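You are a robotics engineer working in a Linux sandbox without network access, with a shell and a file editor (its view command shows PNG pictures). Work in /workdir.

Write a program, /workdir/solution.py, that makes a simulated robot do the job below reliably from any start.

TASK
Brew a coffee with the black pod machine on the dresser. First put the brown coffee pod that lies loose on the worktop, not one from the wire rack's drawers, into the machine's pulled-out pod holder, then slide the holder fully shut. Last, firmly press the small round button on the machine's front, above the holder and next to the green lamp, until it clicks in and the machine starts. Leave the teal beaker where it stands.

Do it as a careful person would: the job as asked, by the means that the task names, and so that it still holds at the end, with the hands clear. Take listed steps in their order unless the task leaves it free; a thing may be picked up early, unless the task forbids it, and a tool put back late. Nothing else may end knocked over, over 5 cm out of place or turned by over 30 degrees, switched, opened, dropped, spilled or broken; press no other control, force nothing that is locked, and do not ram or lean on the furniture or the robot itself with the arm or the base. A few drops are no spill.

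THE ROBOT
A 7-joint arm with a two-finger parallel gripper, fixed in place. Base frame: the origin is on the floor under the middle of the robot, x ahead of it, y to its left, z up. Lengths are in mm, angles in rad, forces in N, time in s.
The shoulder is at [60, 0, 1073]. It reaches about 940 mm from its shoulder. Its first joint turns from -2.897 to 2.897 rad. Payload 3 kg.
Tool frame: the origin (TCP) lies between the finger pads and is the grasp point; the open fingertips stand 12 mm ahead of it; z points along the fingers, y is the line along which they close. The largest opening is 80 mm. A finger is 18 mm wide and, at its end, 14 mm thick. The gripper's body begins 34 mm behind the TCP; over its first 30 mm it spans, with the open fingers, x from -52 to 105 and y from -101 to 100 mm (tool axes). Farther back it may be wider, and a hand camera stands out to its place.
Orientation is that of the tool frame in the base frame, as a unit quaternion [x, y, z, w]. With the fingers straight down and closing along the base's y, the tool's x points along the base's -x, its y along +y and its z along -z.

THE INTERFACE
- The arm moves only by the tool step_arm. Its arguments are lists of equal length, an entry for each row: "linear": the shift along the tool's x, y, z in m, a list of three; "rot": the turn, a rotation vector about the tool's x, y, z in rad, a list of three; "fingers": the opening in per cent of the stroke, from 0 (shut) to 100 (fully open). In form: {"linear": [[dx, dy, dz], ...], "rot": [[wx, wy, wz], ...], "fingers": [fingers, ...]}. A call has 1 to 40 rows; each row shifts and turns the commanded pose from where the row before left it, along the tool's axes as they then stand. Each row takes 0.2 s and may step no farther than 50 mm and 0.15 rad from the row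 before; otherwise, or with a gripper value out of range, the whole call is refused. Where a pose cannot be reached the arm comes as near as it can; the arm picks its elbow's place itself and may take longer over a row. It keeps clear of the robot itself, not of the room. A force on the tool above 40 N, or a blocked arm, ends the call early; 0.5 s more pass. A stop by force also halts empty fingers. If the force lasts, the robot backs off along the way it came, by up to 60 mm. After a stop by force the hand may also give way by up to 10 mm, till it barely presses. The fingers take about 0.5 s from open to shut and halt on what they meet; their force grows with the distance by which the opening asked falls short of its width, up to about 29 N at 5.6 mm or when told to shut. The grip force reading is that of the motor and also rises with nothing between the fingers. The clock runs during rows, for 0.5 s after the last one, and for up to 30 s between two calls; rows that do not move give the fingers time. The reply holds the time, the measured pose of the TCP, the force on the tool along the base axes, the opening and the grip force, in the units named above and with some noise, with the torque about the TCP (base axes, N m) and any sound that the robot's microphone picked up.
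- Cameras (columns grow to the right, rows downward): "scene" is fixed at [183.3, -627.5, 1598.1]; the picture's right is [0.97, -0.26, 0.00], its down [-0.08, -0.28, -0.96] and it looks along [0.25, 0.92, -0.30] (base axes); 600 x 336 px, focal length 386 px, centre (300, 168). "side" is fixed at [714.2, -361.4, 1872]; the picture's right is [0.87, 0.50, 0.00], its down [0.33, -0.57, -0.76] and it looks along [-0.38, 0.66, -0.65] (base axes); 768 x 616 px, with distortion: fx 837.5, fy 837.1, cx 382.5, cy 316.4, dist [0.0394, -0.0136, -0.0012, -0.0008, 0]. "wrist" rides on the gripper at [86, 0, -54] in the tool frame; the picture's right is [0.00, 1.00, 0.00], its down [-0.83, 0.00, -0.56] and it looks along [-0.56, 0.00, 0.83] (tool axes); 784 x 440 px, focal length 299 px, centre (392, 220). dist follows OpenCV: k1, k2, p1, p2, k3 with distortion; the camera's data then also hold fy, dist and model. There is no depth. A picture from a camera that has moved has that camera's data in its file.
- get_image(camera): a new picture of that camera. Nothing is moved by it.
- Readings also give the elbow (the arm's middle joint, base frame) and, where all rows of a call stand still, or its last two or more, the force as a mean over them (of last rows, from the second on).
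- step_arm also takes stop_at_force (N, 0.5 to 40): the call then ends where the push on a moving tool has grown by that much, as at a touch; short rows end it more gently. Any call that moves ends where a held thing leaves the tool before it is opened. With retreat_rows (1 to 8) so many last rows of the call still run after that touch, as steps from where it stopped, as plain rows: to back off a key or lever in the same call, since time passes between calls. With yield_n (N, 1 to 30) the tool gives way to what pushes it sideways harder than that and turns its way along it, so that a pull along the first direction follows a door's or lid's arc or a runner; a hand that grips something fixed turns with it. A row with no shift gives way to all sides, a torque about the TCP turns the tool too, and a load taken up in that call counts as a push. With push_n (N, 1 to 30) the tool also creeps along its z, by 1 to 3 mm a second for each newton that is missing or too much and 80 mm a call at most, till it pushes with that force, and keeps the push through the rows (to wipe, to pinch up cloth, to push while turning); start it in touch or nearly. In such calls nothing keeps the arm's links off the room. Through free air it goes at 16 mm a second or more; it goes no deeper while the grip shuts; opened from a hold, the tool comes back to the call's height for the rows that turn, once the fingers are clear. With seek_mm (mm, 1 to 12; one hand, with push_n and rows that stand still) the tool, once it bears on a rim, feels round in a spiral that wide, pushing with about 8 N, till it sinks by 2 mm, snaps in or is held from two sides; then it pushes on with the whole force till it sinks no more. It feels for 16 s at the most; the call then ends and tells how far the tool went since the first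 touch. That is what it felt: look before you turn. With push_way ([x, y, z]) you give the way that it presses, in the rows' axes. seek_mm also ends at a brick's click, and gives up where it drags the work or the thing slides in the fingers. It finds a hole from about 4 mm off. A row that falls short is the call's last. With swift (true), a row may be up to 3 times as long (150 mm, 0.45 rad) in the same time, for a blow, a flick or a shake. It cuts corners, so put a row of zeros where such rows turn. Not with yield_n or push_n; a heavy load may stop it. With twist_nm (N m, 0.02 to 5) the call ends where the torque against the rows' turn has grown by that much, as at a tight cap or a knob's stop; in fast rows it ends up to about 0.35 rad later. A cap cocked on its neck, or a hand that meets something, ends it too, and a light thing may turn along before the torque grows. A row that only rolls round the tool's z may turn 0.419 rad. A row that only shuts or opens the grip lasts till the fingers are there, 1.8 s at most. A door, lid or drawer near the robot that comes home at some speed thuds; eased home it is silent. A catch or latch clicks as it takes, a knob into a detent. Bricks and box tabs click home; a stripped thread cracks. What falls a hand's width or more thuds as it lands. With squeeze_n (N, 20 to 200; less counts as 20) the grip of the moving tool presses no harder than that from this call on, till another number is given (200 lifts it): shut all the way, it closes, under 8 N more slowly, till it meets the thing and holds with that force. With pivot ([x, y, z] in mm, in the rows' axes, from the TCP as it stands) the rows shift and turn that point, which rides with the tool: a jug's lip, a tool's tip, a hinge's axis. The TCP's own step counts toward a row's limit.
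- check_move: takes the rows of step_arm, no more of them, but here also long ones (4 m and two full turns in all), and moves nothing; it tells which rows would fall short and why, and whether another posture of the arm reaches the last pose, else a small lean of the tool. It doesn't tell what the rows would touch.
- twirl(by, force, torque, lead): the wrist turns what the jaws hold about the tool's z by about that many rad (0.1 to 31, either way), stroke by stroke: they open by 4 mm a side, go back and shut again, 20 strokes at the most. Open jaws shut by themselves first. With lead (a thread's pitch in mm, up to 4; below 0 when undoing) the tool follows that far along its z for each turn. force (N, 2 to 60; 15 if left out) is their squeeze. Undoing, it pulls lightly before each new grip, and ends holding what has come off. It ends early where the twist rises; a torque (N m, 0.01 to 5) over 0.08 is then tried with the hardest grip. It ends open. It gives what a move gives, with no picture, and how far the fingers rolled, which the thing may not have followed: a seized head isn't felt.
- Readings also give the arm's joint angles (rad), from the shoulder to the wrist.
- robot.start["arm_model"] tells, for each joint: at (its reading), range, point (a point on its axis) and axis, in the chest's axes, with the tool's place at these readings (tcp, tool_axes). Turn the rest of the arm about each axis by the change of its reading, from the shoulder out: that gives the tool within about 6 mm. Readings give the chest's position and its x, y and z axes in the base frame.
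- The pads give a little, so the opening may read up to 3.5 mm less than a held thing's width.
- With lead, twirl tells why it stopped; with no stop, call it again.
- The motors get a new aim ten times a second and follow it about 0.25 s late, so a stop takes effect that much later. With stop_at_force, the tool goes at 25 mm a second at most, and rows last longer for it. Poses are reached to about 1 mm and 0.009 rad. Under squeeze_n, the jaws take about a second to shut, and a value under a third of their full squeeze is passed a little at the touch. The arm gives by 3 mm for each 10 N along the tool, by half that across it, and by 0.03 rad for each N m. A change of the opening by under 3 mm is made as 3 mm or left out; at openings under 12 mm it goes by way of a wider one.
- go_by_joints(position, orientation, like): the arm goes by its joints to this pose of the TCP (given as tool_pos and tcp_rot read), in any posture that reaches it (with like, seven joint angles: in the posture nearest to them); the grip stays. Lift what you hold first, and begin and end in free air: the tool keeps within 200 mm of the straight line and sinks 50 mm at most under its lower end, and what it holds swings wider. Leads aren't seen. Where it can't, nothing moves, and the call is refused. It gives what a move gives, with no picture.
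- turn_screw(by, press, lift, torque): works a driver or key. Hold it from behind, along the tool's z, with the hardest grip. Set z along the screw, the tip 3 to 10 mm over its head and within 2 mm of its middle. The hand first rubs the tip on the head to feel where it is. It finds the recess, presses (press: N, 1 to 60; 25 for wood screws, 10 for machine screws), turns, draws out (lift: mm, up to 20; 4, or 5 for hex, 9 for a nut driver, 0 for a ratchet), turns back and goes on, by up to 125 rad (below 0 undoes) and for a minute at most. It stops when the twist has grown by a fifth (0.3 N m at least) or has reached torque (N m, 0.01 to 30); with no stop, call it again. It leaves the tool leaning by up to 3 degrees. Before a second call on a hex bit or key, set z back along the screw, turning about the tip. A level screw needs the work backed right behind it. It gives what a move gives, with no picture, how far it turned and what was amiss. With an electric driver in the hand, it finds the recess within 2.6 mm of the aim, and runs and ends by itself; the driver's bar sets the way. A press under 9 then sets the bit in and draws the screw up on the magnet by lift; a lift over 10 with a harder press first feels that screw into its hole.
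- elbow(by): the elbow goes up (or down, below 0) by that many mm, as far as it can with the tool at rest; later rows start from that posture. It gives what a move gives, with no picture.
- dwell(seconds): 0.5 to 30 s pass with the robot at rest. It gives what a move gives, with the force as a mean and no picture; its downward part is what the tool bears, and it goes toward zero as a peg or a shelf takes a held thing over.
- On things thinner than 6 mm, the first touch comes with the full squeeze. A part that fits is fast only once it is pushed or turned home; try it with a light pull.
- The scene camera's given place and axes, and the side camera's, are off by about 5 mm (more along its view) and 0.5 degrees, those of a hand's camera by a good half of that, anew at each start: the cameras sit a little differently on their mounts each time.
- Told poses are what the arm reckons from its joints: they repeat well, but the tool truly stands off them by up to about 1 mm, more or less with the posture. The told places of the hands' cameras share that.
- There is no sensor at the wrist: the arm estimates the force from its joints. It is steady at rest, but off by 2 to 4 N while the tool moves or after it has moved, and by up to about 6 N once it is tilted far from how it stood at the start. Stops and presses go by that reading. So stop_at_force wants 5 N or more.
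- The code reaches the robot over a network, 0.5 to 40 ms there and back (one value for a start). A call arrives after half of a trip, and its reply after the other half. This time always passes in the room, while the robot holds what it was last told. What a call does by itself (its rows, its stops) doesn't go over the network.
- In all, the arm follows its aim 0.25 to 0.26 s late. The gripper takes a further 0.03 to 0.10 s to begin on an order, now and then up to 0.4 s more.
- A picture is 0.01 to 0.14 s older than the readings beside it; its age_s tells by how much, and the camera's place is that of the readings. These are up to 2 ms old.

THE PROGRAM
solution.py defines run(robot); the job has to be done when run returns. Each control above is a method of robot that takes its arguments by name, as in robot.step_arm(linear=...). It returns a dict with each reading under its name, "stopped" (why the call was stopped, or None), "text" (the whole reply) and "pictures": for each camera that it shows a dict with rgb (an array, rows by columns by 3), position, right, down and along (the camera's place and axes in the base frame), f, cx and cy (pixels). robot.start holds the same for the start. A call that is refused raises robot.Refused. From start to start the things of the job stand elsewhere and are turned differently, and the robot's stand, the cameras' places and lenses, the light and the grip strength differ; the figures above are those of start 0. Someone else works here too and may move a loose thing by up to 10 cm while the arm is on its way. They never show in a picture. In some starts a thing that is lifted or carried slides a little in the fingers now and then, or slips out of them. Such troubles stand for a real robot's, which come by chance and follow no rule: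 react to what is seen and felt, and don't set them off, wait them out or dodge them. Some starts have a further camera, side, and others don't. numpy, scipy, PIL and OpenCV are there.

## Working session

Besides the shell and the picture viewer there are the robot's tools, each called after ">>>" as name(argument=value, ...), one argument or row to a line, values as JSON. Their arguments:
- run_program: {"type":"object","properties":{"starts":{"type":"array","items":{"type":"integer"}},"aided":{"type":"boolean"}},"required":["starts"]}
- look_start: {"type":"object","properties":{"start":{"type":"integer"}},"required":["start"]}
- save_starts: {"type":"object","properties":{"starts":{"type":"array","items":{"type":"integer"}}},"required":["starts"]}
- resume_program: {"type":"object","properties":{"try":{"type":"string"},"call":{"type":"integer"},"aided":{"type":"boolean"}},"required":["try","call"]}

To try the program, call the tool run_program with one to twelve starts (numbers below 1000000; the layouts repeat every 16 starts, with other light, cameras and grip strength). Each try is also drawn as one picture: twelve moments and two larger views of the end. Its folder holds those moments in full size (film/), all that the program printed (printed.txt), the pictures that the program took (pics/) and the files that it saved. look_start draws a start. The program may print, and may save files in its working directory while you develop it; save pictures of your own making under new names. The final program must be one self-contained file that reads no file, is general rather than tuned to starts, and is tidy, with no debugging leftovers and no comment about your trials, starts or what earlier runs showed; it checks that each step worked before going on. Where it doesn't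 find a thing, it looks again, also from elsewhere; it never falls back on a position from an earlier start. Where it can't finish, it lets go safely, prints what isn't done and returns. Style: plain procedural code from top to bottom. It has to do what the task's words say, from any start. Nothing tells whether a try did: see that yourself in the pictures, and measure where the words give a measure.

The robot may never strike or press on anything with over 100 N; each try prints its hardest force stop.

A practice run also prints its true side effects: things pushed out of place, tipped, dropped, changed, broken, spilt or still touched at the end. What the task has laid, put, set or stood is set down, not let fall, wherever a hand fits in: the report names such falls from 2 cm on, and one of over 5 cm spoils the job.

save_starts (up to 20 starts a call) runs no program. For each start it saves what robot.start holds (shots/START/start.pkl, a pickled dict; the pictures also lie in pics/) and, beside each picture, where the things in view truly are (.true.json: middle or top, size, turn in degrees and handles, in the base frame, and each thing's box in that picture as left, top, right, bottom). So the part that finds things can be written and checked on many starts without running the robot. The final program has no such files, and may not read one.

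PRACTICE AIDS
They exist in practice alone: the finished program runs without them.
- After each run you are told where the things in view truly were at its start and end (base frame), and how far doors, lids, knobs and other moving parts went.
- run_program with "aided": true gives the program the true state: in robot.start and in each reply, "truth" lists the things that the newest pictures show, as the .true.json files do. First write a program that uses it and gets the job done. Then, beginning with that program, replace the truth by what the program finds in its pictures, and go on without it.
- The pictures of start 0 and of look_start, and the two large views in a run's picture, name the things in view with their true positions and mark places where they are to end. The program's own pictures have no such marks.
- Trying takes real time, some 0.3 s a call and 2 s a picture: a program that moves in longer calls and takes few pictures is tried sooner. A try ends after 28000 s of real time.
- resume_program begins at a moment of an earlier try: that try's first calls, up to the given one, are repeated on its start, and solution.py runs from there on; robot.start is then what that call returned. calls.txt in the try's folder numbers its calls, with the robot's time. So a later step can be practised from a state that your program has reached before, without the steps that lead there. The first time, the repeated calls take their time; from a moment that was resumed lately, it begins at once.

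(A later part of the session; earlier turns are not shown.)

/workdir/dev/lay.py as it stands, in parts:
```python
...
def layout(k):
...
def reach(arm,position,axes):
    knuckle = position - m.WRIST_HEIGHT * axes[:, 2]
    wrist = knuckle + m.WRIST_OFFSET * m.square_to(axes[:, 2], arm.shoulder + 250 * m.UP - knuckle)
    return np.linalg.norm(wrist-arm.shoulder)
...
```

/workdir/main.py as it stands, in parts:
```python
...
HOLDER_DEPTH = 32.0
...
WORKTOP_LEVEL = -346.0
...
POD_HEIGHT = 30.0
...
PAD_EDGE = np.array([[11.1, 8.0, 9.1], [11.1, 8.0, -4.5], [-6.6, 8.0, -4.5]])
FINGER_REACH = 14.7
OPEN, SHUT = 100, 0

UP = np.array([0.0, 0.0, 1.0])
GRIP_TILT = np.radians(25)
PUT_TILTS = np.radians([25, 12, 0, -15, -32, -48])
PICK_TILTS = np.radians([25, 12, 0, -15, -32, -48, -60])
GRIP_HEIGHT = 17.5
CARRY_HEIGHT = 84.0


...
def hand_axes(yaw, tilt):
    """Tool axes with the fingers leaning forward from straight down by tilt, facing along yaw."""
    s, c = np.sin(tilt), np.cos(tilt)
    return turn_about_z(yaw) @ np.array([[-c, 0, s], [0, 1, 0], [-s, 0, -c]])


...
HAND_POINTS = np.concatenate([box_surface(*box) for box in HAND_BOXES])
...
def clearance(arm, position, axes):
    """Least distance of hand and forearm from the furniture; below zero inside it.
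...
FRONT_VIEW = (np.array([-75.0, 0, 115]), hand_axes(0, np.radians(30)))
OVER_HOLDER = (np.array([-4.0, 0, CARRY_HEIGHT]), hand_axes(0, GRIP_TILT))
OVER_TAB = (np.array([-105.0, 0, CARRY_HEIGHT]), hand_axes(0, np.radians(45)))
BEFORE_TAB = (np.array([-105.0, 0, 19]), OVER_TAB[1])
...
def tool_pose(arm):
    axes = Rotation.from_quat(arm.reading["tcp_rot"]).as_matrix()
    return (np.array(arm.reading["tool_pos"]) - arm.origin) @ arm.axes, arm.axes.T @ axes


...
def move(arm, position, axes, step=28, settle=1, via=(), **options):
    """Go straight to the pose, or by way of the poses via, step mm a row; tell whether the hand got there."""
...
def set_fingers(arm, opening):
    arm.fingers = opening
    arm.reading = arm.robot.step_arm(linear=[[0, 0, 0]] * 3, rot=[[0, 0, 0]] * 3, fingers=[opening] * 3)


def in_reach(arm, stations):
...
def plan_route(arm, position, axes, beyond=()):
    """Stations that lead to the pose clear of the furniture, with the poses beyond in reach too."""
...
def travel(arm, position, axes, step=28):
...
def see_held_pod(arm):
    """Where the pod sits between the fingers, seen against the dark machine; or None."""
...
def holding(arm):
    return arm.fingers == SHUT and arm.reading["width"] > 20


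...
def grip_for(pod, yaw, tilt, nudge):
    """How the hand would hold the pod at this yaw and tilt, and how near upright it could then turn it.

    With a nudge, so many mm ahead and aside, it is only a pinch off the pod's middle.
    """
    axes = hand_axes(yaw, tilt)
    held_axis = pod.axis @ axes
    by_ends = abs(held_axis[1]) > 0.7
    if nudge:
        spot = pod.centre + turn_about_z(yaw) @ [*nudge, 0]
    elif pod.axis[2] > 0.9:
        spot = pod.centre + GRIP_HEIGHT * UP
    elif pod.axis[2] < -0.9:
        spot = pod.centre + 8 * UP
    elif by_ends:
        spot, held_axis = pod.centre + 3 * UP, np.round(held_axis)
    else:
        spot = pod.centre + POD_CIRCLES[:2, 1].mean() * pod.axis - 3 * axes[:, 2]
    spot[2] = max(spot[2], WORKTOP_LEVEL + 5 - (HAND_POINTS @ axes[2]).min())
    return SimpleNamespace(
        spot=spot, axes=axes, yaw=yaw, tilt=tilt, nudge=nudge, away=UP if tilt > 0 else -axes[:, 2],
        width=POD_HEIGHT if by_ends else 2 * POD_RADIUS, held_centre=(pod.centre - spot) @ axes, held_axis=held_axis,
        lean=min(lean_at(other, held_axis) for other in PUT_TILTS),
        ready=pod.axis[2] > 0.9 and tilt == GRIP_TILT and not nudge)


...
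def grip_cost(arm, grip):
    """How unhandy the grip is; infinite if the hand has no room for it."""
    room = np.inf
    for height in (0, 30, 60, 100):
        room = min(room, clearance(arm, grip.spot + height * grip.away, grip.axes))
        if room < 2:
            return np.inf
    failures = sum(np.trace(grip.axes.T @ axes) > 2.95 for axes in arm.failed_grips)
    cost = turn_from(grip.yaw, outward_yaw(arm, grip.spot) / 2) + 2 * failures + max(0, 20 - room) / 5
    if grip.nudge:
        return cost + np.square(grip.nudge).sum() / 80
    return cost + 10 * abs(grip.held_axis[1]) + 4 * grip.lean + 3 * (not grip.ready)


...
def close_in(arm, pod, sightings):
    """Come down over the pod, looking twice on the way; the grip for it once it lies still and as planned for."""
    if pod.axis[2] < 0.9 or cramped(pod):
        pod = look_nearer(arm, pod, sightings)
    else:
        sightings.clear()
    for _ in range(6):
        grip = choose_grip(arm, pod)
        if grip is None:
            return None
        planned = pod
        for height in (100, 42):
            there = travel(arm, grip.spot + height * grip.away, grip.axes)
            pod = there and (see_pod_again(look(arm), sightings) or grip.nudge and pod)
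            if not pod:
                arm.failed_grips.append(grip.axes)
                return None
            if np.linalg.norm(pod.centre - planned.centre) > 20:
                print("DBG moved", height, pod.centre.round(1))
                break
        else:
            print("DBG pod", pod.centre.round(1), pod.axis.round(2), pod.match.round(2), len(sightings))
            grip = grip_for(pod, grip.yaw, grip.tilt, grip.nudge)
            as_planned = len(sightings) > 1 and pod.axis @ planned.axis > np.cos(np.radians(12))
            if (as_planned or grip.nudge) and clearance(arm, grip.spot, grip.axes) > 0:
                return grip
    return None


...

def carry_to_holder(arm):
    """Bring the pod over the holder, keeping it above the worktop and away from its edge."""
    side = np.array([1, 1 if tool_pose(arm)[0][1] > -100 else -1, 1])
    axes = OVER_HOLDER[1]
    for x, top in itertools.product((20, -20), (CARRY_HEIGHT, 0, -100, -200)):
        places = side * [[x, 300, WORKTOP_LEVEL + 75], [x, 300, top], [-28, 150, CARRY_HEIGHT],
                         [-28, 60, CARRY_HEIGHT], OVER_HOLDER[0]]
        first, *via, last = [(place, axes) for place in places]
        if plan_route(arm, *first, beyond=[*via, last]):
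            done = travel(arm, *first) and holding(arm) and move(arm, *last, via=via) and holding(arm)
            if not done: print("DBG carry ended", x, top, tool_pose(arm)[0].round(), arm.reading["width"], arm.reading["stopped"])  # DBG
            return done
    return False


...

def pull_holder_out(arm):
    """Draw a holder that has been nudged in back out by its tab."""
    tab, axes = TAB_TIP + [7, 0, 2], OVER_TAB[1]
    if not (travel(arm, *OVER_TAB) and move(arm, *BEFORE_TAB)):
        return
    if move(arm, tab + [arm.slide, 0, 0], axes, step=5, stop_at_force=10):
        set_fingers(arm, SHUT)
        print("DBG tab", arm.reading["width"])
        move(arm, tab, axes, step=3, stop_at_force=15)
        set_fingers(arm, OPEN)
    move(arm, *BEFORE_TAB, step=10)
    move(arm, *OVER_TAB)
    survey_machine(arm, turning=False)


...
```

```bash
cd /workdir && cat > dev/lay2.py <<'EOF'
import sys; sys.path.insert(0,'dev')
from lay import *
pts=[[20,300,-271],[20,300,-200],[20,300,-100],[20,300,0],[20,300,84],[-28,150,84],[-28,60,84],[-4,0,84]]
for k in range(16):
    try: arm,pod=layout(k)
    except Exception as e: print(k,'?'); continue
    print('L',k,arm.shoulder.round().astype(int),None if pod is None else pod[:2].round().astype(int))
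    for t in (0,9,18,25):
        print('   t%2d'%t,' | '.join('%4d %3d'%(m.clearance(arm,np.array(p,float),m.hand_axes(0,np.radians(t))),reach(arm,np.array(p,float),m.hand_axes(0,np.radians(t)))) for p in pts))
EOF
python3 dev/lay2.py
```

```text
L 0 [-433  288 -183] [  7 246]
   t 0   49 384 |   64 412 |   72 466 |   72 534 |   72 598 |   40 583 |   15 605 |    4 639
   t 9   59 349 |   64 376 |   89 432 |   89 501 |   89 566 |   46 553 |   25 577 |   11 611
   t18   64 316 |   64 341 |   98 396 |   98 466 |   98 533 |   52 522 |   30 547 |   19 582
   t25   64 293 |   64 315 |  105 369 |  105 439 |  105 506 |   57 496 |   29 523 |   26 559
L 1 [-616   30 -183] [-59 474]
   t 0   49 614 |   64 632 |   72 669 |   72 718 |   72 766 |   40 697 |   15 689 |    4 707
   t 9   59 583 |   64 600 |   89 636 |   89 685 |   89 734 |   46 664 |   25 655 |   11 673
   t18   64 554 |   64 569 |   98 604 |   98 653 |   98 702 |   52 630 |   30 620 |   19 638
   t25   64 534 |   64 547 |  105 580 |  105 628 |  105 676 |   57 603 |   29 593 |   26 610
L 2 [-366 -320 -183] [-108  402]
   t 0    3 653 |    5 669 |   30 704 |   57 751 |   72 798 |   40 682 |   15 633 |    4 617
   t 9   17 635 |   21 651 |   50 686 |   66 732 |   89 779 |   46 662 |   25 611 |   11 592
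   t18   31 619 |   36 634 |   59 667 |   89 713 |   98 759 |   52 640 |   30 587 |   19 566
   t25   41 608 |   46 622 |   65 653 |  103 697 |  105 743 |   57 623 |   29 568 |   26 545
L 3 [-666  -20 -183] [-74 284]
   t 0   49 679 |   64 695 |   72 729 |   72 774 |   72 819 |   40 743 |   15 729 |    4 744
   t 9   59 649 |   64 664 |   89 697 |   89 742 |   89 788 |   46 709 |   25 695 |   11 710
   t18   64 620 |   64 634 |   98 666 |   98 710 |   98 755 |   52 675 |   30 660 |   19 674
   t25   64 601 |   64 613 |  105 642 |  105 686 |  105 730 |   57 649 |   29 633 |   26 647
L 4 [-583  337 -183] [-69 344]
   t 0   49 530 |   64 550 |   72 592 |   72 647 |   72 701 |   40 687 |   15 713 |    4 750
   t 9   59 496 |   64 515 |   89 557 |   89 612 |   89 667 |   46 655 |   25 682 |   11 720
   t18   64 464 |   64 481 |   98 522 |   98 577 |   98 632 |   52 622 |   30 650 |   19 690
   t25   64 441 |   64 457 |  105 495 |  105 550 |  105 604 |   57 596 |   29 625 |   26 665
L 5 [-434 -228 -183] [-42 470]
   t 0   43 619 |   49 637 |   72 673 |   72 722 |   72 771 |   40 665 |   15 626 |    4 619
   t 9   56 597 |   61 614 |   85 650 |   89 699 |   89 748 |   46 640 |   25 599 |   11 590
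   t18   64 577 |   64 593 |   94 627 |   98 675 |   98 724 |   52 614 |   30 571 |   19 560
   t25   64 563 |   64 577 |   99 610 |  105 657 |  105 705 |   57 593 |   29 548 |   26 535
L 6 [-334 -228 -183] [-50 309]
   t 0   17 560 |   29 579 |   69 619 |   72 672 |   60 724 |   40 618 |   15 578 |    4 567
   t 9   27 541 |   39 560 |   73 599 |   89 652 |   89 704 |   46 598 |   25 555 |   11 542
   t18   37 524 |   47 541 |   77 580 |   98 631 |   98 683 |   52 575 |   30 530 |   19 515
   t25   45 512 |   53 528 |   80 565 |  105 615 |  105 666 |   57 557 |   29 510 |   26 492
L 7 [-566  280 -183] [ 32 363]
   t 0   49 512 |   64 533 |   72 576 |   72 632 |   72 687 |   40 664 |   15 684 |    4 718
   t 9   59 478 |   64 498 |   89 541 |   89 598 |   89 653 |   46 631 |   25 652 |   11 687
   t18   64 446 |   64 464 |   98 506 |   98 562 |   98 619 |   52 597 |   30 620 |   19 655
   t25   64 423 |   64 439 |  105 479 |  105 535 |  105 591 |   57 571 |   29 594 |   26 631
L 8 [-634  -13 -183] [-36 469]
   t 0   49 647 |   64 664 |   72 699 |   72 746 |   72 793 |   40 717 |   15 705 |    4 719
   t 9   59 617 |   64 633 |   89 667 |   89 714 |   89 762 |   46 684 |   25 671 |   11 685
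   t18   64 589 |   64 603 |   98 636 |   98 682 |   98 729 |   52 650 |   30 636 |   19 650
   t25   64 569 |   64 582 |  105 613 |  105 658 |  105 705 |   57 624 |   29 609 |   26 622
L 9 [-684   22 -183] [ -6 363]
   t 0   49 679 |   64 695 |   72 728 |   72 774 |   72 819 |   40 749 |   15 740 |    4 758
   t 9   59 648 |   64 663 |   89 696 |   89 741 |   89 787 |   46 715 |   25 706 |   11 723
   t18   64 619 |   64 632 |   98 664 |   98 708 |   98 754 |   52 680 |   30 670 |   19 688
   t25   64 598 |   64 610 |  105 640 |  105 683 |  105 728 |   57 653 |   29 643 |   26 661
L 10 [-666   30 -183] [ 13 314]
   t 0   49 660 |   64 676 |   72 711 |   72 757 |   72 803 |   40 734 |   15 726 |    4 744
   t 9   59 628 |   64 644 |   89 678 |   89 724 |   89 771 |   46 700 |   25 692 |   11 710
   t18   64 599 |   64 613 |   98 646 |   98 691 |   98 738 |   52 666 |   30 657 |   19 675
   t25   64 579 |   64 591 |  105 622 |  105 666 |  105 712 |   57 639 |   29 629 |   26 647
L 11 [-534  187 -183] [-107  476]
   t 0   49 491 |   64 513 |   72 558 |   72 616 |   72 672 |   40 632 |   15 642 |    4 670
   t 9   59 458 |   64 479 |   89 523 |   89 582 |   89 639 |   46 600 |   25 610 |   11 638
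   t18   64 426 |   64 446 |   98 489 |   98 547 |   98 605 |   52 565 |   30 576 |   19 605
   t25   64 404 |   64 421 |  105 463 |  105 521 |  105 578 |   57 538 |   29 550 |   26 579
L 12 [-684  -63 -183] [-90 462]
   t 0   49 713 |   64 729 |   72 761 |   72 804 |   72 848 |   40 765 |   15 748 |    4 760
   t 9   59 684 |   64 698 |   89 729 |   89 773 |   89 817 |   46 732 |   25 714 |   11 726
   t18   64 656 |   64 669 |   98 699 |   98 741 |   98 785 |   52 699 |   30 679 |   19 690
   t25   64 637 |   64 648 |  105 676 |  105 718 |  105 761 |   57 672 |   29 652 |   26 663
L 13 [-384 -278 -183] [-89 424]
   t 0   18 628 |   23 645 |   53 681 |   64 729 |   72 778 |   40 666 |   15 622 |    4 609
   t 9   31 609 |   37 625 |   65 661 |   89 709 |   89 757 |   46 644 |   25 598 |   11 583
   t18   44 591 |   49 607 |   73 641 |   98 688 |   98 736 |   52 621 |   30 572 |   19 555
   t25   53 579 |   57 593 |   78 626 |  105 672 |  105 719 |   57 602 |   29 551 |   26 532
L 14 [-476 -310 -183] [ 10 303]
   t 0   37 708 |   37 723 |   44 756 |   72 799 |   72 843 |   40 729 |   15 683 |    4 672
   t 9   52 687 |   53 701 |   58 733 |   89 777 |   89 821 |   46 704 |   25 657 |   11 643
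   t18   64 667 |   64 681 |   74 711 |   98 754 |   98 798 |   52 679 |   30 630 |   19 614
   t25   64 654 |   64 666 |   85 695 |  105 736 |  105 779 |   57 659 |   29 608 |   26 590
L 15 [-666   30 -183] [ -5 284]
   t 0   49 660 |   64 676 |   72 711 |   72 757 |   72 803 |   40 734 |   15 726 |    4 744
   t 9   59 628 |   64 644 |   89 678 |   89 724 |   89 771 |   46 700 |   25 692 |   11 710
   t18   64 599 |   64 613 |   98 646 |   98 691 |   98 738 |   52 666 |   30 657 |   19 675
   t25   64 579 |   64 591 |  105 622 |  105 666 |  105 712 |   57 639 |   29 629 |   26 647
```

```bash
cd /workdir && cp main.py dev/main_v7.py && python3 - <<'EOF'
s=open('main.py').read()
def rep(a,b):
    global s
    assert s.count(a)==1,(s.count(a),a)
    s=s.replace(a,b)
rep("FINGER_REACH = 14.7\n","")
rep("""GRIP_TILT = np.radians(25)
""","")
rep("""GRIP_HEIGHT = 17.5
CARRY_HEIGHT = 84.0
""","""CARRY_TILTS = np.radians([0, 6, 12, 18, 25])
GRIP_HEIGHT = 17.5
CARRY_HEIGHT = 84.0
CARRY_WAY = np.array([[20, 300, WORKTOP_LEVEL + 75], [15, 290, -70], [-28, 150, CARRY_HEIGHT],
                      [-28, 60, CARRY_HEIGHT], [-5, 0, CARRY_HEIGHT]])
""")
rep("OVER_HOLDER = (np.array([-4.0, 0, CARRY_HEIGHT]), hand_axes(0, GRIP_TILT))","OVER_HOLDER = (CARRY_WAY[-1], hand_axes(0, np.radians(25)))")
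rep("ready=pod.axis[2] > 0.9 and tilt == GRIP_TILT and not nudge)","ready=pod.axis[2] > 0.9 and tilt >= 0 and not nudge)")
rep("""    return cost + 10 * abs(grip.held_axis[1]) + 4 * grip.lean + 3 * (not grip.ready)
""","""    return cost + 10 * abs(grip.held_axis[1]) + (6 * grip.tilt if grip.ready else 4 + 4 * grip.lean)
""")
rep("hand_axes(0, GRIP_TILT)\n        if clearance(arm, place, axes) > 12","hand_axes(0, np.radians(25))\n        if clearance(arm, place, axes) > 12")
rep("for height in (100, 42):","for height in (100, 48):")
a=s.index("def carry_to_holder(arm):"); b=s.index("def pull_holder_out(arm):")
s=s[:a]+'''def roomy_stations(arm, place):
    """The hand's poses at this place that keep the arm well clear of the furniture, the most upright first."""
    stations = [(place, hand_axes(0, tilt)) for tilt in CARRY_TILTS]
    room = min(38, clearance(arm, *stations[-1]) - 8)
    return [station for station in stations if clearance(arm, *station) >= room]


def carry_to_holder(arm):
    """Bring the pod over the holder, keeping it above the worktop and away from its edge.

    The hand stays as upright as its reach allows, so that a pod that slips out drops straight down.
    """
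    start, *places = CARRY_WAY * [1, 1 if tool_pose(arm)[0][1] > -100 else -1, 1]
    first = next((station for station in roomy_stations(arm, start) if plan_route(arm, *station)), None)
    if first is None or not travel(arm, *first) or not holding(arm):
        return False
    route = []
    for place in places:
        spare = place + 10 * (place - arm.shoulder) / np.linalg.norm(place - arm.shoulder)
        reached = (axes for _, axes in roomy_stations(arm, place) if in_reach(arm, route + [(spare, axes)]))
        axes = next(reached, None)
        if axes is None:
            print("DBG no route", place)
            return False
        route.append((place, axes))
    print("DBG tilts", [int(round(np.degrees(np.arcsin(axes[0, 2])))) for _, axes in [first] + route])
    done = move(arm, *route[-1], via=route[:-1]) and holding(arm)
    if not done: print("DBG carry ended", tool_pose(arm)[0].round(), arm.reading["width"], arm.reading["stopped"])  # DBG
    return done


def set_in_holder(arm):
    """Lower the pod until the fingers rest on the holder's walls, and let go."""
    position, axes = tool_pose(arm)
    pod = see_held_pod(arm)
    lid_ahead = 0 if pod is None else (pod.centre + POD_HEIGHT / 2 * pod.axis - position)[0]
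    x = min(0, arm.slide - 5 - np.clip(lid_ahead, -8, 8))
    on_walls = HOLDER_DEPTH - (HAND_POINTS @ axes[2]).min()
    move(arm, [x, 0, on_walls + 25], axes, step=10)
    for goal, step in ((on_walls + 8, 4), (on_walls - 3, 1), (on_walls - 3, 1)):
        if holding(arm) and tool_pose(arm)[0][2] > on_walls + 3.5:
            move(arm, [x, 0, goal], axes, step=step, stop_at_force=5)
    print("DBG lowered", tool_pose(arm)[0].round(1), arm.reading["width"])
    if holding(arm) and tool_pose(arm)[0][2] < on_walls + 5:
        set_fingers(arm, 70)
    move(arm, [x, 0, CARRY_HEIGHT], axes, step=10)


'''+s[b:]
open('main.py','w').write(s)
EOF
grep -n "GRIP_TILT\|FINGER_REACH" main.py; cp main.py solution.py; python3 -c "import solution"
```

```text
(no output)
```

>>> run_program(
  starts=[2,6,13,12,14,0],
)

```text
start 2: the program ran to its end; ended at 84 s after 74 calls; force stops 0; side effects: none; picture: runs/055_start2/film.png
truly, at the start (base frame, mm): coffee pod middle [318.0, 722.0, 925.0], turned 69.0 degrees; coffee machine holder top [426.0, 320.0, 1256.0], turned 180.0 degrees; pod holder middle [414.0, 320.0, 1268.0], slid to 85.0 (shut 0.0, open 85.0); coffee button middle [468.0, 290.0, 1344.0], slid to -0.0 (shut 0.0, open 3.0); mug middle [673.0, 221.0, 1536.0], turned -93.0 degrees; pod coffee machine middle [620.0, 320.0, 1235.0], turned -90.0 degrees; espresso beaker middle [510.0, 320.0, 1154.0], turned 180.0 degrees; mug middle [676.0, 360.0, 1536.0], turned -84.0 degrees
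truly, at the end (base frame, mm): coffee pod middle [508.0, 322.0, 1271.0], turned 29.0 degrees; coffee machine holder top [511.0, 320.0, 1256.0], turned 180.0 degrees; pod holder middle [499.0, 320.0, 1268.0], slid to 0.0 (shut 0.0, open 85.0); coffee button middle [468.0, 290.0, 1344.0], slid to -0.0 (shut 0.0, open 3.0); espresso beaker middle [510.0, 320.0, 1154.0], turned 180.0 degrees; pod coffee machine middle [620.0, 320.0, 1235.0], turned -90.0 degrees; mug middle [676.0, 360.0, 1536.0], turned -84.0 degrees; mug middle [673.0, 221.0, 1536.0], turned -93.0 degrees; coffee pod middle [480.0, 320.0, 1022.0], turned 180.0 degrees; coffee pod middle [480.0, 250.0, 1022.0], turned 180.0 degrees
truly, parts that move: pod holder slides from 0 (shut) to 85 (open) mm: 85 at the start, -0 to 85 on the way, 0 at the end; coffee button slides from 0 (shut) to 3 (open) mm: -0 at the start, -0 to 3 on the way, -0 at the end; upper pod drawer slides from 0 (shut) to 200 (open) mm: 0 at the start, 0 to 0 on the way, 0 at the end; battery drawer slides from 0 (shut) to 394 (open) mm: 0 at the start, 0 to 0 on the way, 0 at the end; tea light drawer slides from 0 (shut) to 205 (open) mm: 0 at the start, 0 to 0 on the way, 0 at the end; clothes peg drawer slides from 0 (shut) to 205 (open) mm: 0 at the start, 0 to 0 on the way, 0 at the end; lower pod drawer slides from 0 (shut) to 200 (open) mm: 0 at the start, 0 to 0 on the way, 0 at the end
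DBG mount [ 3.3 -0.8 -5.5] 0.78
DBG mount [ 0.2  0.1 -0.2] 0.79
DBG machine [ 467.62  292.01 1344.97    0.02    0.  ] [0.77 0.5 ]
DBG machine [ 38.72 -30.79  87.44  -0.01  -0.72] [0.77 0.69]
DBG found [-105.2  407.3 -331. ] [0. 0. 1.] 0.94
DBG grip [40.  0.  0.] None 0.1 0
DBG pod [-106.3  402.3 -331. ] [0. 0. 1.] 1.09 2
DBG width 44.2
DBG tilts [25, 0, 0, 6, 18]
DBG held [  4.3   0.  -16.5] -14.3 1.04
DBG lowered [-6.1  0.5 48. ] 44.2
DBG seated [-3.72  1.    0.  ] 0.84
DBG pushed [-0.   0.4 20.2] heard: click None [-8.3 -1.7  0.2]
DBG machine [ 40.11 -29.84  87.44   0.    86.38] [0.77 0.9 ]
DBG pressed [ 25.4 -28.3  89.7] heard: click None [-13.3  -1.1   2.1]
DBG lamp 255 110.0
The coffee is brewing.

start 6: the program ran to its end; ended at 220 s after 226 calls; force stops 0; side effects: none; picture: runs/055_start6/film.png
truly, at the start (base frame, mm): coffee pod middle [640.0, 179.0, 925.0], turned 30.0 degrees; coffee machine holder top [457.0, -75.0, 1256.0], turned 135.0 degrees; pod holder middle [448.0, -66.0, 1268.0], slid to 85.0 (shut 0.0, open 85.0); coffee button middle [465.0, -125.0, 1344.0], slid to -0.0 (shut 0.0, open 3.0)
truly, at the end (base frame, mm): coffee pod middle [519.0, -133.0, 1271.0], turned -36.0 degrees; coffee machine holder top [517.0, -135.0, 1256.0], turned 135.0 degrees; pod holder middle [508.0, -126.0, 1268.0], slid to 0.0 (shut 0.0, open 85.0); coffee button middle [465.0, -126.0, 1344.0], slid to -0.0 (shut 0.0, open 3.0); espresso beaker middle [516.0, -134.0, 1154.0], turned 135.0 degrees; pod coffee machine middle [594.0, -212.0, 1235.0], turned -135.0 degrees; mug middle [662.0, -223.0, 1536.0], turned -129.0 degrees; mug middle [562.0, -319.0, 1536.0], turned -138.0 degrees; coffee pod middle [495.0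, -113.0, 1022.0], turned 135.0 degrees; coffee pod middle [445.0, -163.0, 1022.0], turned 135.0 degrees
truly, parts that move: pod holder slides from 0 (shut) to 85 (open) mm: 85 at the start, -0 to 85 on the way, 0 at the end; coffee button slides from 0 (shut) to 3 (open) mm: -0 at the start, -0 to 3 on the way, -0 at the end; upper pod drawer slides from 0 (shut) to 200 (open) mm: 0 at the start, 0 to 0 on the way, 0 at the end; tea light drawer slides from 0 (shut) to 205 (open) mm: 0 at the start, 0 to 0 on the way, 0 at the end; battery drawer slides from 0 (shut) to 394 (open) mm: 0 at the start, 0 to 0 on the way, 0 at the end; clothes peg drawer slides from 0 (shut) to 205 (open) mm: 0 at the start, 0 to 0 on the way, 0 at the end; lower pod drawer slides from 0 (shut) to 200 (open) mm: 0 at the start, 0 to 0 on the way, 0 at the end
DBG mount [ 0.7 -0.9 -4.3] 0.78
DBG mount [ 0.5  0.1 -0.2] 0.79
DBG machine [ 465.24 -125.   1343.55   -0.76    0.  ] [0.79 0.54]
DBG machine [ 38.68 -30.1   88.66  -0.01  -0.07] [0.81 0.76]
DBG found [ -46.6  306.6 -331. ] [0. 0. 1.] 0.96
DBG grip [30.  0.  0.] None 0.0 0
DBG pod [ -46.9  309.1 -331. ] [0. 0. 1.] 1.06 2
DBG width 44.6
DBG travel failed [  20.  300. -271.] stopped in row 4: the held thing left the tool; the commanded pose is now the measured one [ -10.  304. -270.]
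DBG machine [ 39.82 -30.1   87.7    0.    -0.68] [0.81 0.81]
DBG found [  63.7  287.  -327.1] [0.96 0.1  0.26] 0.66
DBG grip [140. -60.  95.] None 12.6 0
DBG pod [  73.2  295.  -331. ] [ 0.  0. -1.] 0.71 4
DBG width 36.8
DBG put [   9.  439. -316.] [-135.   12.] [-0.67 -0.67 -0.31]
DBG down [-0.5  0.2 -0.1] 36.8
DBG back [   9.  439. -281.]
DBG back [ -60.  439. -281.]
DBG back [  -9.  379. -288.]
DBG back [  41.  320. -294.]
DBG machine [ 39.38 -30.    88.05   0.     4.44] [0.81 0.76]
DBG found [   0.6  441.6 -327.1] [-0.77 -0.58  0.26] 0.96
DBG grip [42. 25.  2.] None 4.3 0
DBG pod [   1.8  445.1 -327.1] [-0.76 -0.6   0.26] 1.08 4
DBG width 44.2
DBG put [  -2.  430. -315.] [150. -48.] [ 0.   -0.06  1.  ]
DBG down [-0.  -0.3 14.6] 0.0
DBG back [  -2.  430. -280.]
DBG back [  -4.  432. -278.]
DBG back [  -7.  434. -277.]
DBG back [  -9.  435. -273.]
DBG machine [ 39.38 -30.02  87.96   0.     4.7 ] [0.81 0.76]
DBG found [  42.1  416.  -331. ] [0. 0. 1.] 0.92
DBG grip [10.  0.  0.] None 0.3 0
DBG pod [  42.2  418.3 -331. ] [0. 0. 1.] 1.08 2
DBG width 44.2
DBG tilts [18, 0, 0, 6, 18]
DBG held [  4.3   0.  -16. ] -14.3 1.02
DBG lowered [-1.2  0.9 48. ] 43.8
DBG seated [3.7 2.  0. ] 0.86
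DBG pushed [ 0.4  0.3 20. ] heard: click None [-8.8 -0.1 -1.8]
DBG machine [ 39.48 -30.1   88.23   0.    85.42] [0.8  0.93]
DBG pressed [ 26.3 -28.3  88.9] heard: click None [-10.8   0.5  -3.2]
DBG lamp 230 89.0
The coffee is brewing.

start 13: the program ran to its end; ended at 81 s after 72 calls; force stops 0; side effects: none; picture: runs/055_start13/film.png
truly, at the start (base frame, mm): coffee pod middle [765.0, 288.0, 925.0], turned -28.0 degrees; coffee machine holder top [528.0, -75.0, 1256.0], turned 135.0 degrees; pod holder middle [519.0, -66.0, 1268.0], slid to 85.0 (shut 0.0, open 85.0); coffee button middle [536.0, -125.0, 1344.0], slid to -0.0 (shut 0.0, open 3.0)
truly, at the end (base frame, mm): coffee pod middle [583.0, -129.0, 1271.0], turned -52.0 degrees; coffee machine holder top [588.0, -135.0, 1256.0], turned 135.0 degrees; pod holder middle [579.0, -126.0, 1268.0], slid to 0.0 (shut 0.0, open 85.0); coffee button middle [536.0, -126.0, 1344.0], slid to -0.0 (shut 0.0, open 3.0); espresso beaker middle [587.0, -134.0, 1154.0], turned 135.0 degrees; pod coffee machine middle [665.0, -212.0, 1235.0], turned -135.0 degrees; mug middle [732.0, -223.0, 1536.0], turned -129.0 degrees; mug middle [633.0, -319.0, 1536.0], turned -138.0 degrees; coffee pod middle [566.0, -113.0, 1022.0], turned 135.0 degrees; coffee pod middle [516.0, -163.0, 1022.0], turned 135.0 degrees
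truly, parts that move: pod holder slides from 0 (shut) to 85 (open) mm: 85 at the start, -0 to 85 on the way, 0 at the end; coffee button slides from 0 (shut) to 3 (open) mm: -0 at the start, -0 to 3 on the way, -0 at the end; upper pod drawer slides from 0 (shut) to 200 (open) mm: 0 at the start, 0 to 0 on the way, 0 at the end; battery drawer slides from 0 (shut) to 394 (open) mm: 0 at the start, 0 to 0 on the way, 0 at the end; tea light drawer slides from 0 (shut) to 205 (open) mm: 0 at the start, 0 to 0 on the way, 0 at the end; clothes peg drawer slides from 0 (shut) to 205 (open) mm: 0 at the start, 0 to 0 on the way, 0 at the end
DBG mount [-3.  -0.5  1.8] 0.82
DBG mount [ 0.4 -0.2  0. ] 0.84
DBG machine [ 536.8  -125.46 1341.69   -0.78    0.  ] [0.79 0.53]
DBG machine [ 36.27 -31.05  88.75  -0.     1.05] [0.8  0.78]
DBG found [ -90.6  424.1 -331. ] [0. 0. 1.] 1.02
DBG grip [30.  0.  0.] None 0.1 0
DBG pod [ -88.6  425.1 -331. ] [0. 0. 1.] 1.08 2
DBG width 44.2
DBG tilts [18, 0, 0, 6, 18]
DBG held [  5.2   0.  -16.6] -15.7 1.0
DBG lowered [-5.3  0.1 49. ] 44.2
DBG seated [-6.95  1.    0.  ] 0.73
DBG pushed [ 1.7 -0.  19.8] heard: click None [-5.9 -0.9 -0.7]
DBG machine [ 40.24 -30.09  87.79   0.    85.66] [0.8  0.94]
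DBG pressed [ 26.8 -29.4  89.6] heard: click None [-10.2  -0.7  -0.7]
DBG lamp 253 107.0
The coffee is brewing.

start 12: the program ran to its end; ended at 95 s after 117 calls; force stops 0; side effects: none; picture: runs/055_start12/film.png
truly, at the start (base frame, mm): coffee pod middle [109.0, 791.0, 925.0], turned -18.0 degrees; coffee machine holder top [499.0, 528.0, 1256.0], turned -135.0 degrees; pod holder middle [490.0, 519.0, 1268.0], slid to 85.0 (shut 0.0, open 85.0); coffee button middle [550.0, 536.0, 1344.0], slid to -0.0 (shut 0.0, open 3.0)
truly, at the end (base frame, mm): coffee pod middle [566.0, 594.0, 1271.0], turned -33.0 degrees; coffee machine holder top [559.0, 588.0, 1256.0], turned -135.0 degrees; pod holder middle [550.0, 579.0, 1268.0], slid to 0.0 (shut 0.0, open 85.0); coffee button middle [550.0, 536.0, 1344.0], slid to -0.0 (shut 0.0, open 3.0); espresso beaker middle [559.0, 587.0, 1154.0], turned -135.0 degrees; pod coffee machine middle [636.0, 665.0, 1235.0], turned -45.0 degrees; mug middle [647.0, 733.0, 1536.0], turned -39.0 degrees; mug middle [743.0, 633.0, 1536.0], turned -48.0 degrees; coffee pod middle [537.0, 566.0, 1022.0], turned -135.0 degrees; coffee pod middle [587.0, 516.0, 1022.0], turned -135.0 degrees
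truly, parts that move: pod holder slides from 0 (shut) to 85 (open) mm: 85 at the start, -0 to 85 on the way, 0 at the end; coffee button slides from 0 (shut) to 3 (open) mm: -0 at the start, -0 to 3 on the way, -0 at the end; upper pod drawer slides from 0 (shut) to 200 (open) mm: 0 at the start, 0 to 0 on the way, 0 at the end; battery drawer slides from 0 (shut) to 394 (open) mm: 0 at the start, 0 to 0 on the way, 0 at the end; clothes peg drawer slides from 0 (shut) to 205 (open) mm: 0 at the start, 0 to 0 on the way, 0 at the end; tea light drawer slides from 0 (shut) to 205 (open) mm: 0 at the start, 0 to 0 on the way, 0 at the end; lower pod drawer slides from 0 (shut) to 200 (open) mm: 0 at the start, 0 to 0 on the way, 0 at the end
DBG mount [ 2.8  1.  -0.1] 0.75
DBG mount [-0.4  0.2  0.2] 0.76
DBG machine [ 549.23  535.32 1344.73    0.8     0.  ] [0.79 0.5 ]
DBG machine [ 38.62 -29.48  87.96  -0.    -0.24] [0.79 0.72]
DBG found [ -84.3  458.8 -331. ] [0. 0. 1.] 0.83
DBG grip [20. 12.  0.] None 1.3 15
DBG moved 48 [ -65.3  410.  -331. ]
DBG grip [20.  0.  0.] None 0.0 0
DBG moved 100 [ -54.7  383.8 -331. ]
DBG grip [20.  0.  0.] None 0.0 0
DBG pod [ -55.1  384.1 -331. ] [0. 0. 1.] 1.05 3
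DBG width 44.5
DBG tilts [0, 18, 18, 12, 18]
DBG held [  4.9   0.  -18.9] -12.2 0.97
DBG lowered [-7.  -0.5 46.7] 44.5
DBG seated [ 6.75 -1.    0.  ] 0.83
DBG pushed [ 0.8  0.1 20.8] heard: click None [-6.8 -0.2 -1.7]
DBG machine [ 39.97 -30.    87.81   0.    85.7 ] [0.77 0.91]
DBG pressed [ 26.3 -29.4  89.9] heard: click None [-12.3   0.7  -0.2]
DBG lamp 255 89.0
The coffee is brewing.

start 14: the program ran to its end; ended at 82 s after 78 calls; force stops 0; side effects: none; picture: runs/055_start14/film.png
truly, at the start (base frame, mm): coffee pod middle [673.0, -486.0, 925.0], turned 102.0 degrees; coffee machine holder top [370.0, -476.0, 1256.0], turned 90.0 degrees; pod holder middle [370.0, -464.0, 1268.0], slid to 85.0 (shut 0.0, open 85.0); coffee button middle [340.0, -517.0, 1344.0], slid to -0.0 (shut 0.0, open 3.0); mug middle [135.0, -725.0, 1536.0], turned -176.0 degrees
truly, at the end (base frame, mm): coffee pod middle [369.0, -561.0, 1271.0], turned 76.0 degrees; coffee machine holder top [370.0, -561.0, 1256.0], turned 90.0 degrees; pod holder middle [370.0, -549.0, 1268.0], slid to 0.0 (shut 0.0, open 85.0); coffee button middle [340.0, -518.0, 1344.0], slid to -0.0 (shut 0.0, open 3.0); espresso beaker middle [370.0, -560.0, 1154.0], turned 90.0 degrees; pod coffee machine middle [370.0, -670.0, 1235.0], turned 180.0 degrees; mug middle [410.0, -726.0, 1536.0], turned -174.0 degrees; coffee pod middle [370.0, -530.0, 1022.0], turned 90.0 degrees; coffee pod middle [300.0, -530.0, 1022.0], turned 90.0 degrees
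truly, parts that move: pod holder slides from 0 (shut) to 85 (open) mm: 85 at the start, -0 to 85 on the way, 0 at the end; coffee button slides from 0 (shut) to 3 (open) mm: -0 at the start, -0 to 3 on the way, -0 at the end; upper pod drawer slides from 0 (shut) to 200 (open) mm: 0 at the start, 0 to 0 on the way, 0 at the end; tea light drawer slides from 0 (shut) to 205 (open) mm: 0 at the start, 0 to 0 on the way, 0 at the end; battery drawer slides from 0 (shut) to 394 (open) mm: 0 at the start, 0 to 0 on the way, 0 at the end; lower pod drawer slides from 0 (shut) to 200 (open) mm: 0 at the start, 0 to 0 on the way, 0 at the end
DBG mount [-2.3 -0.7  1.5] 0.81
DBG mount [-0.2 -0.3 -0.4] 0.82
DBG machine [ 339.41 -517.93 1342.51   -1.56    0.  ] [0.8  0.49]
DBG machine [ 37.27 -29.81  88.42  -0.02  -0.03] [0.78 0.75]
DBG found [   8.3  299.9 -331. ] [0. 0. 1.] 0.86
DBG grip [30.  0.  0.] None 0.1 0
DBG pod [   7.5  302.9 -331. ] [0. 0. 1.] 1.07 2
DBG width 44.5
DBG tilts [6, 25, 6, 6, 18]
DBG held [  4.6   0.  -16.5] -13.6 1.02
DBG lowered [-6.4  0.4 48.5] 44.5
DBG seated [-0.03 -1.    0.  ] 0.85
DBG pushed [ 0.6  1.  19.3] heard: click None [-8.   0.   0.4]
DBG machine [ 39.57 -30.1   88.07   0.    84.79] [0.8  0.94]
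DBG pressed [ 27.  -28.3  90.2] heard: click None [-9.5 -1.  -0.2]
DBG lamp 254 97.0
The coffee is brewing.

start 0: the program ran to its end; ended at 80 s after 72 calls; force stops 0; side effects: none; picture: runs/055_start0/film.png
truly, at the start (base frame, mm): coffee pod middle [401.0, 282.0, 925.0], turned 118.0 degrees; coffee machine holder top [570.0, 103.0, 1256.0], turned -135.0 degrees; pod holder middle [561.0, 94.0, 1268.0], slid to 85.0 (shut 0.0, open 85.0); coffee button middle [620.0, 111.0, 1344.0], slid to -0.0 (shut 0.0, open 3.0)
truly, at the end (base frame, mm): coffee pod middle [626.0, 163.0, 1271.0], turned 52.0 degrees; coffee machine holder top [630.0, 163.0, 1256.0], turned -135.0 degrees; pod holder middle [621.0, 155.0, 1268.0], slid to 0.0 (shut 0.0, open 85.0); coffee button middle [621.0, 111.0, 1344.0], slid to -0.0 (shut 0.0, open 3.0); espresso beaker middle [629.0, 163.0, 1154.0], turned -135.0 degrees; pod coffee machine middle [707.0, 240.0, 1235.0], turned -45.0 degrees; mug middle [718.0, 308.0, 1536.0], turned -39.0 degrees; mug middle [814.0, 208.0, 1536.0], turned -48.0 degrees; coffee pod middle [608.0, 141.0, 1022.0], turned -135.0 degrees; coffee pod middle [658.0, 92.0, 1022.0], turned -135.0 degrees
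truly, parts that move: pod holder slides from 0 (shut) to 85 (open) mm: 85 at the start, -0 to 85 on the way, 0 at the end; coffee button slides from 0 (shut) to 3 (open) mm: -0 at the start, -0 to 3 on the way, -0 at the end; right china cupboard door turns from 0 (shut) to 100 (open) degrees: 0 at the start, 0 to 0 on the way, 0 at the end; upper pod drawer slides from 0 (shut) to 200 (open) mm: 0 at the start, 0 to 0 on the way, 0 at the end; tea light drawer slides from 0 (shut) to 205 (open) mm: 0 at the start, 0 to 0 on the way, 0 at the end; lower pod drawer slides from 0 (shut) to 200 (open) mm: 0 at the start, 0 to 0 on the way, 0 at the end; battery drawer slides from 0 (shut) to 394 (open) mm: 0 at the start, 0 to 0 on the way, 0 at the end; clothes peg drawer slides from 0 (shut) to 205 (open) mm: 0 at the start, 0 to 0 on the way, 0 at the end
DBG mount [-1.  -1.1 -1.4] 0.79
DBG mount [ 0.1 -0.1  0. ] 0.78
DBG machine [ 620.8   112.14 1344.21    0.77    0.  ] [0.76 0.36]
DBG machine [ 38.59 -29.12  88.14   0.01  -0.49] [0.8  0.78]
DBG found [   6.9  246.4 -331. ] [0. 0. 1.] 0.96
DBG grip [60.  0.  0.] None 1.5 0
DBG pod [   4.6  246.1 -331. ] [0. 0. 1.] 1.05 2
DBG width 44.1
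DBG tilts [0, 0, 0, 6, 18]
DBG held [  4.3   0.  -16.5] -14.3 1.0
DBG lowered [-6.2 -0.2 48.2] 44.1
DBG seated [-4.49  3.    0.  ] 0.79
DBG pushed [-0.3 -0.4 19. ] heard: click None [-4.8 -0.4 -1. ]
DBG machine [ 39.53 -29.84  88.07   0.    85.14] [0.8  0.93]
DBG pressed [ 25.8 -31.8  90.2] heard: click None [-11.7   0.5   0.1]
DBG lamp 253 107.0
The coffee is brewing.
```

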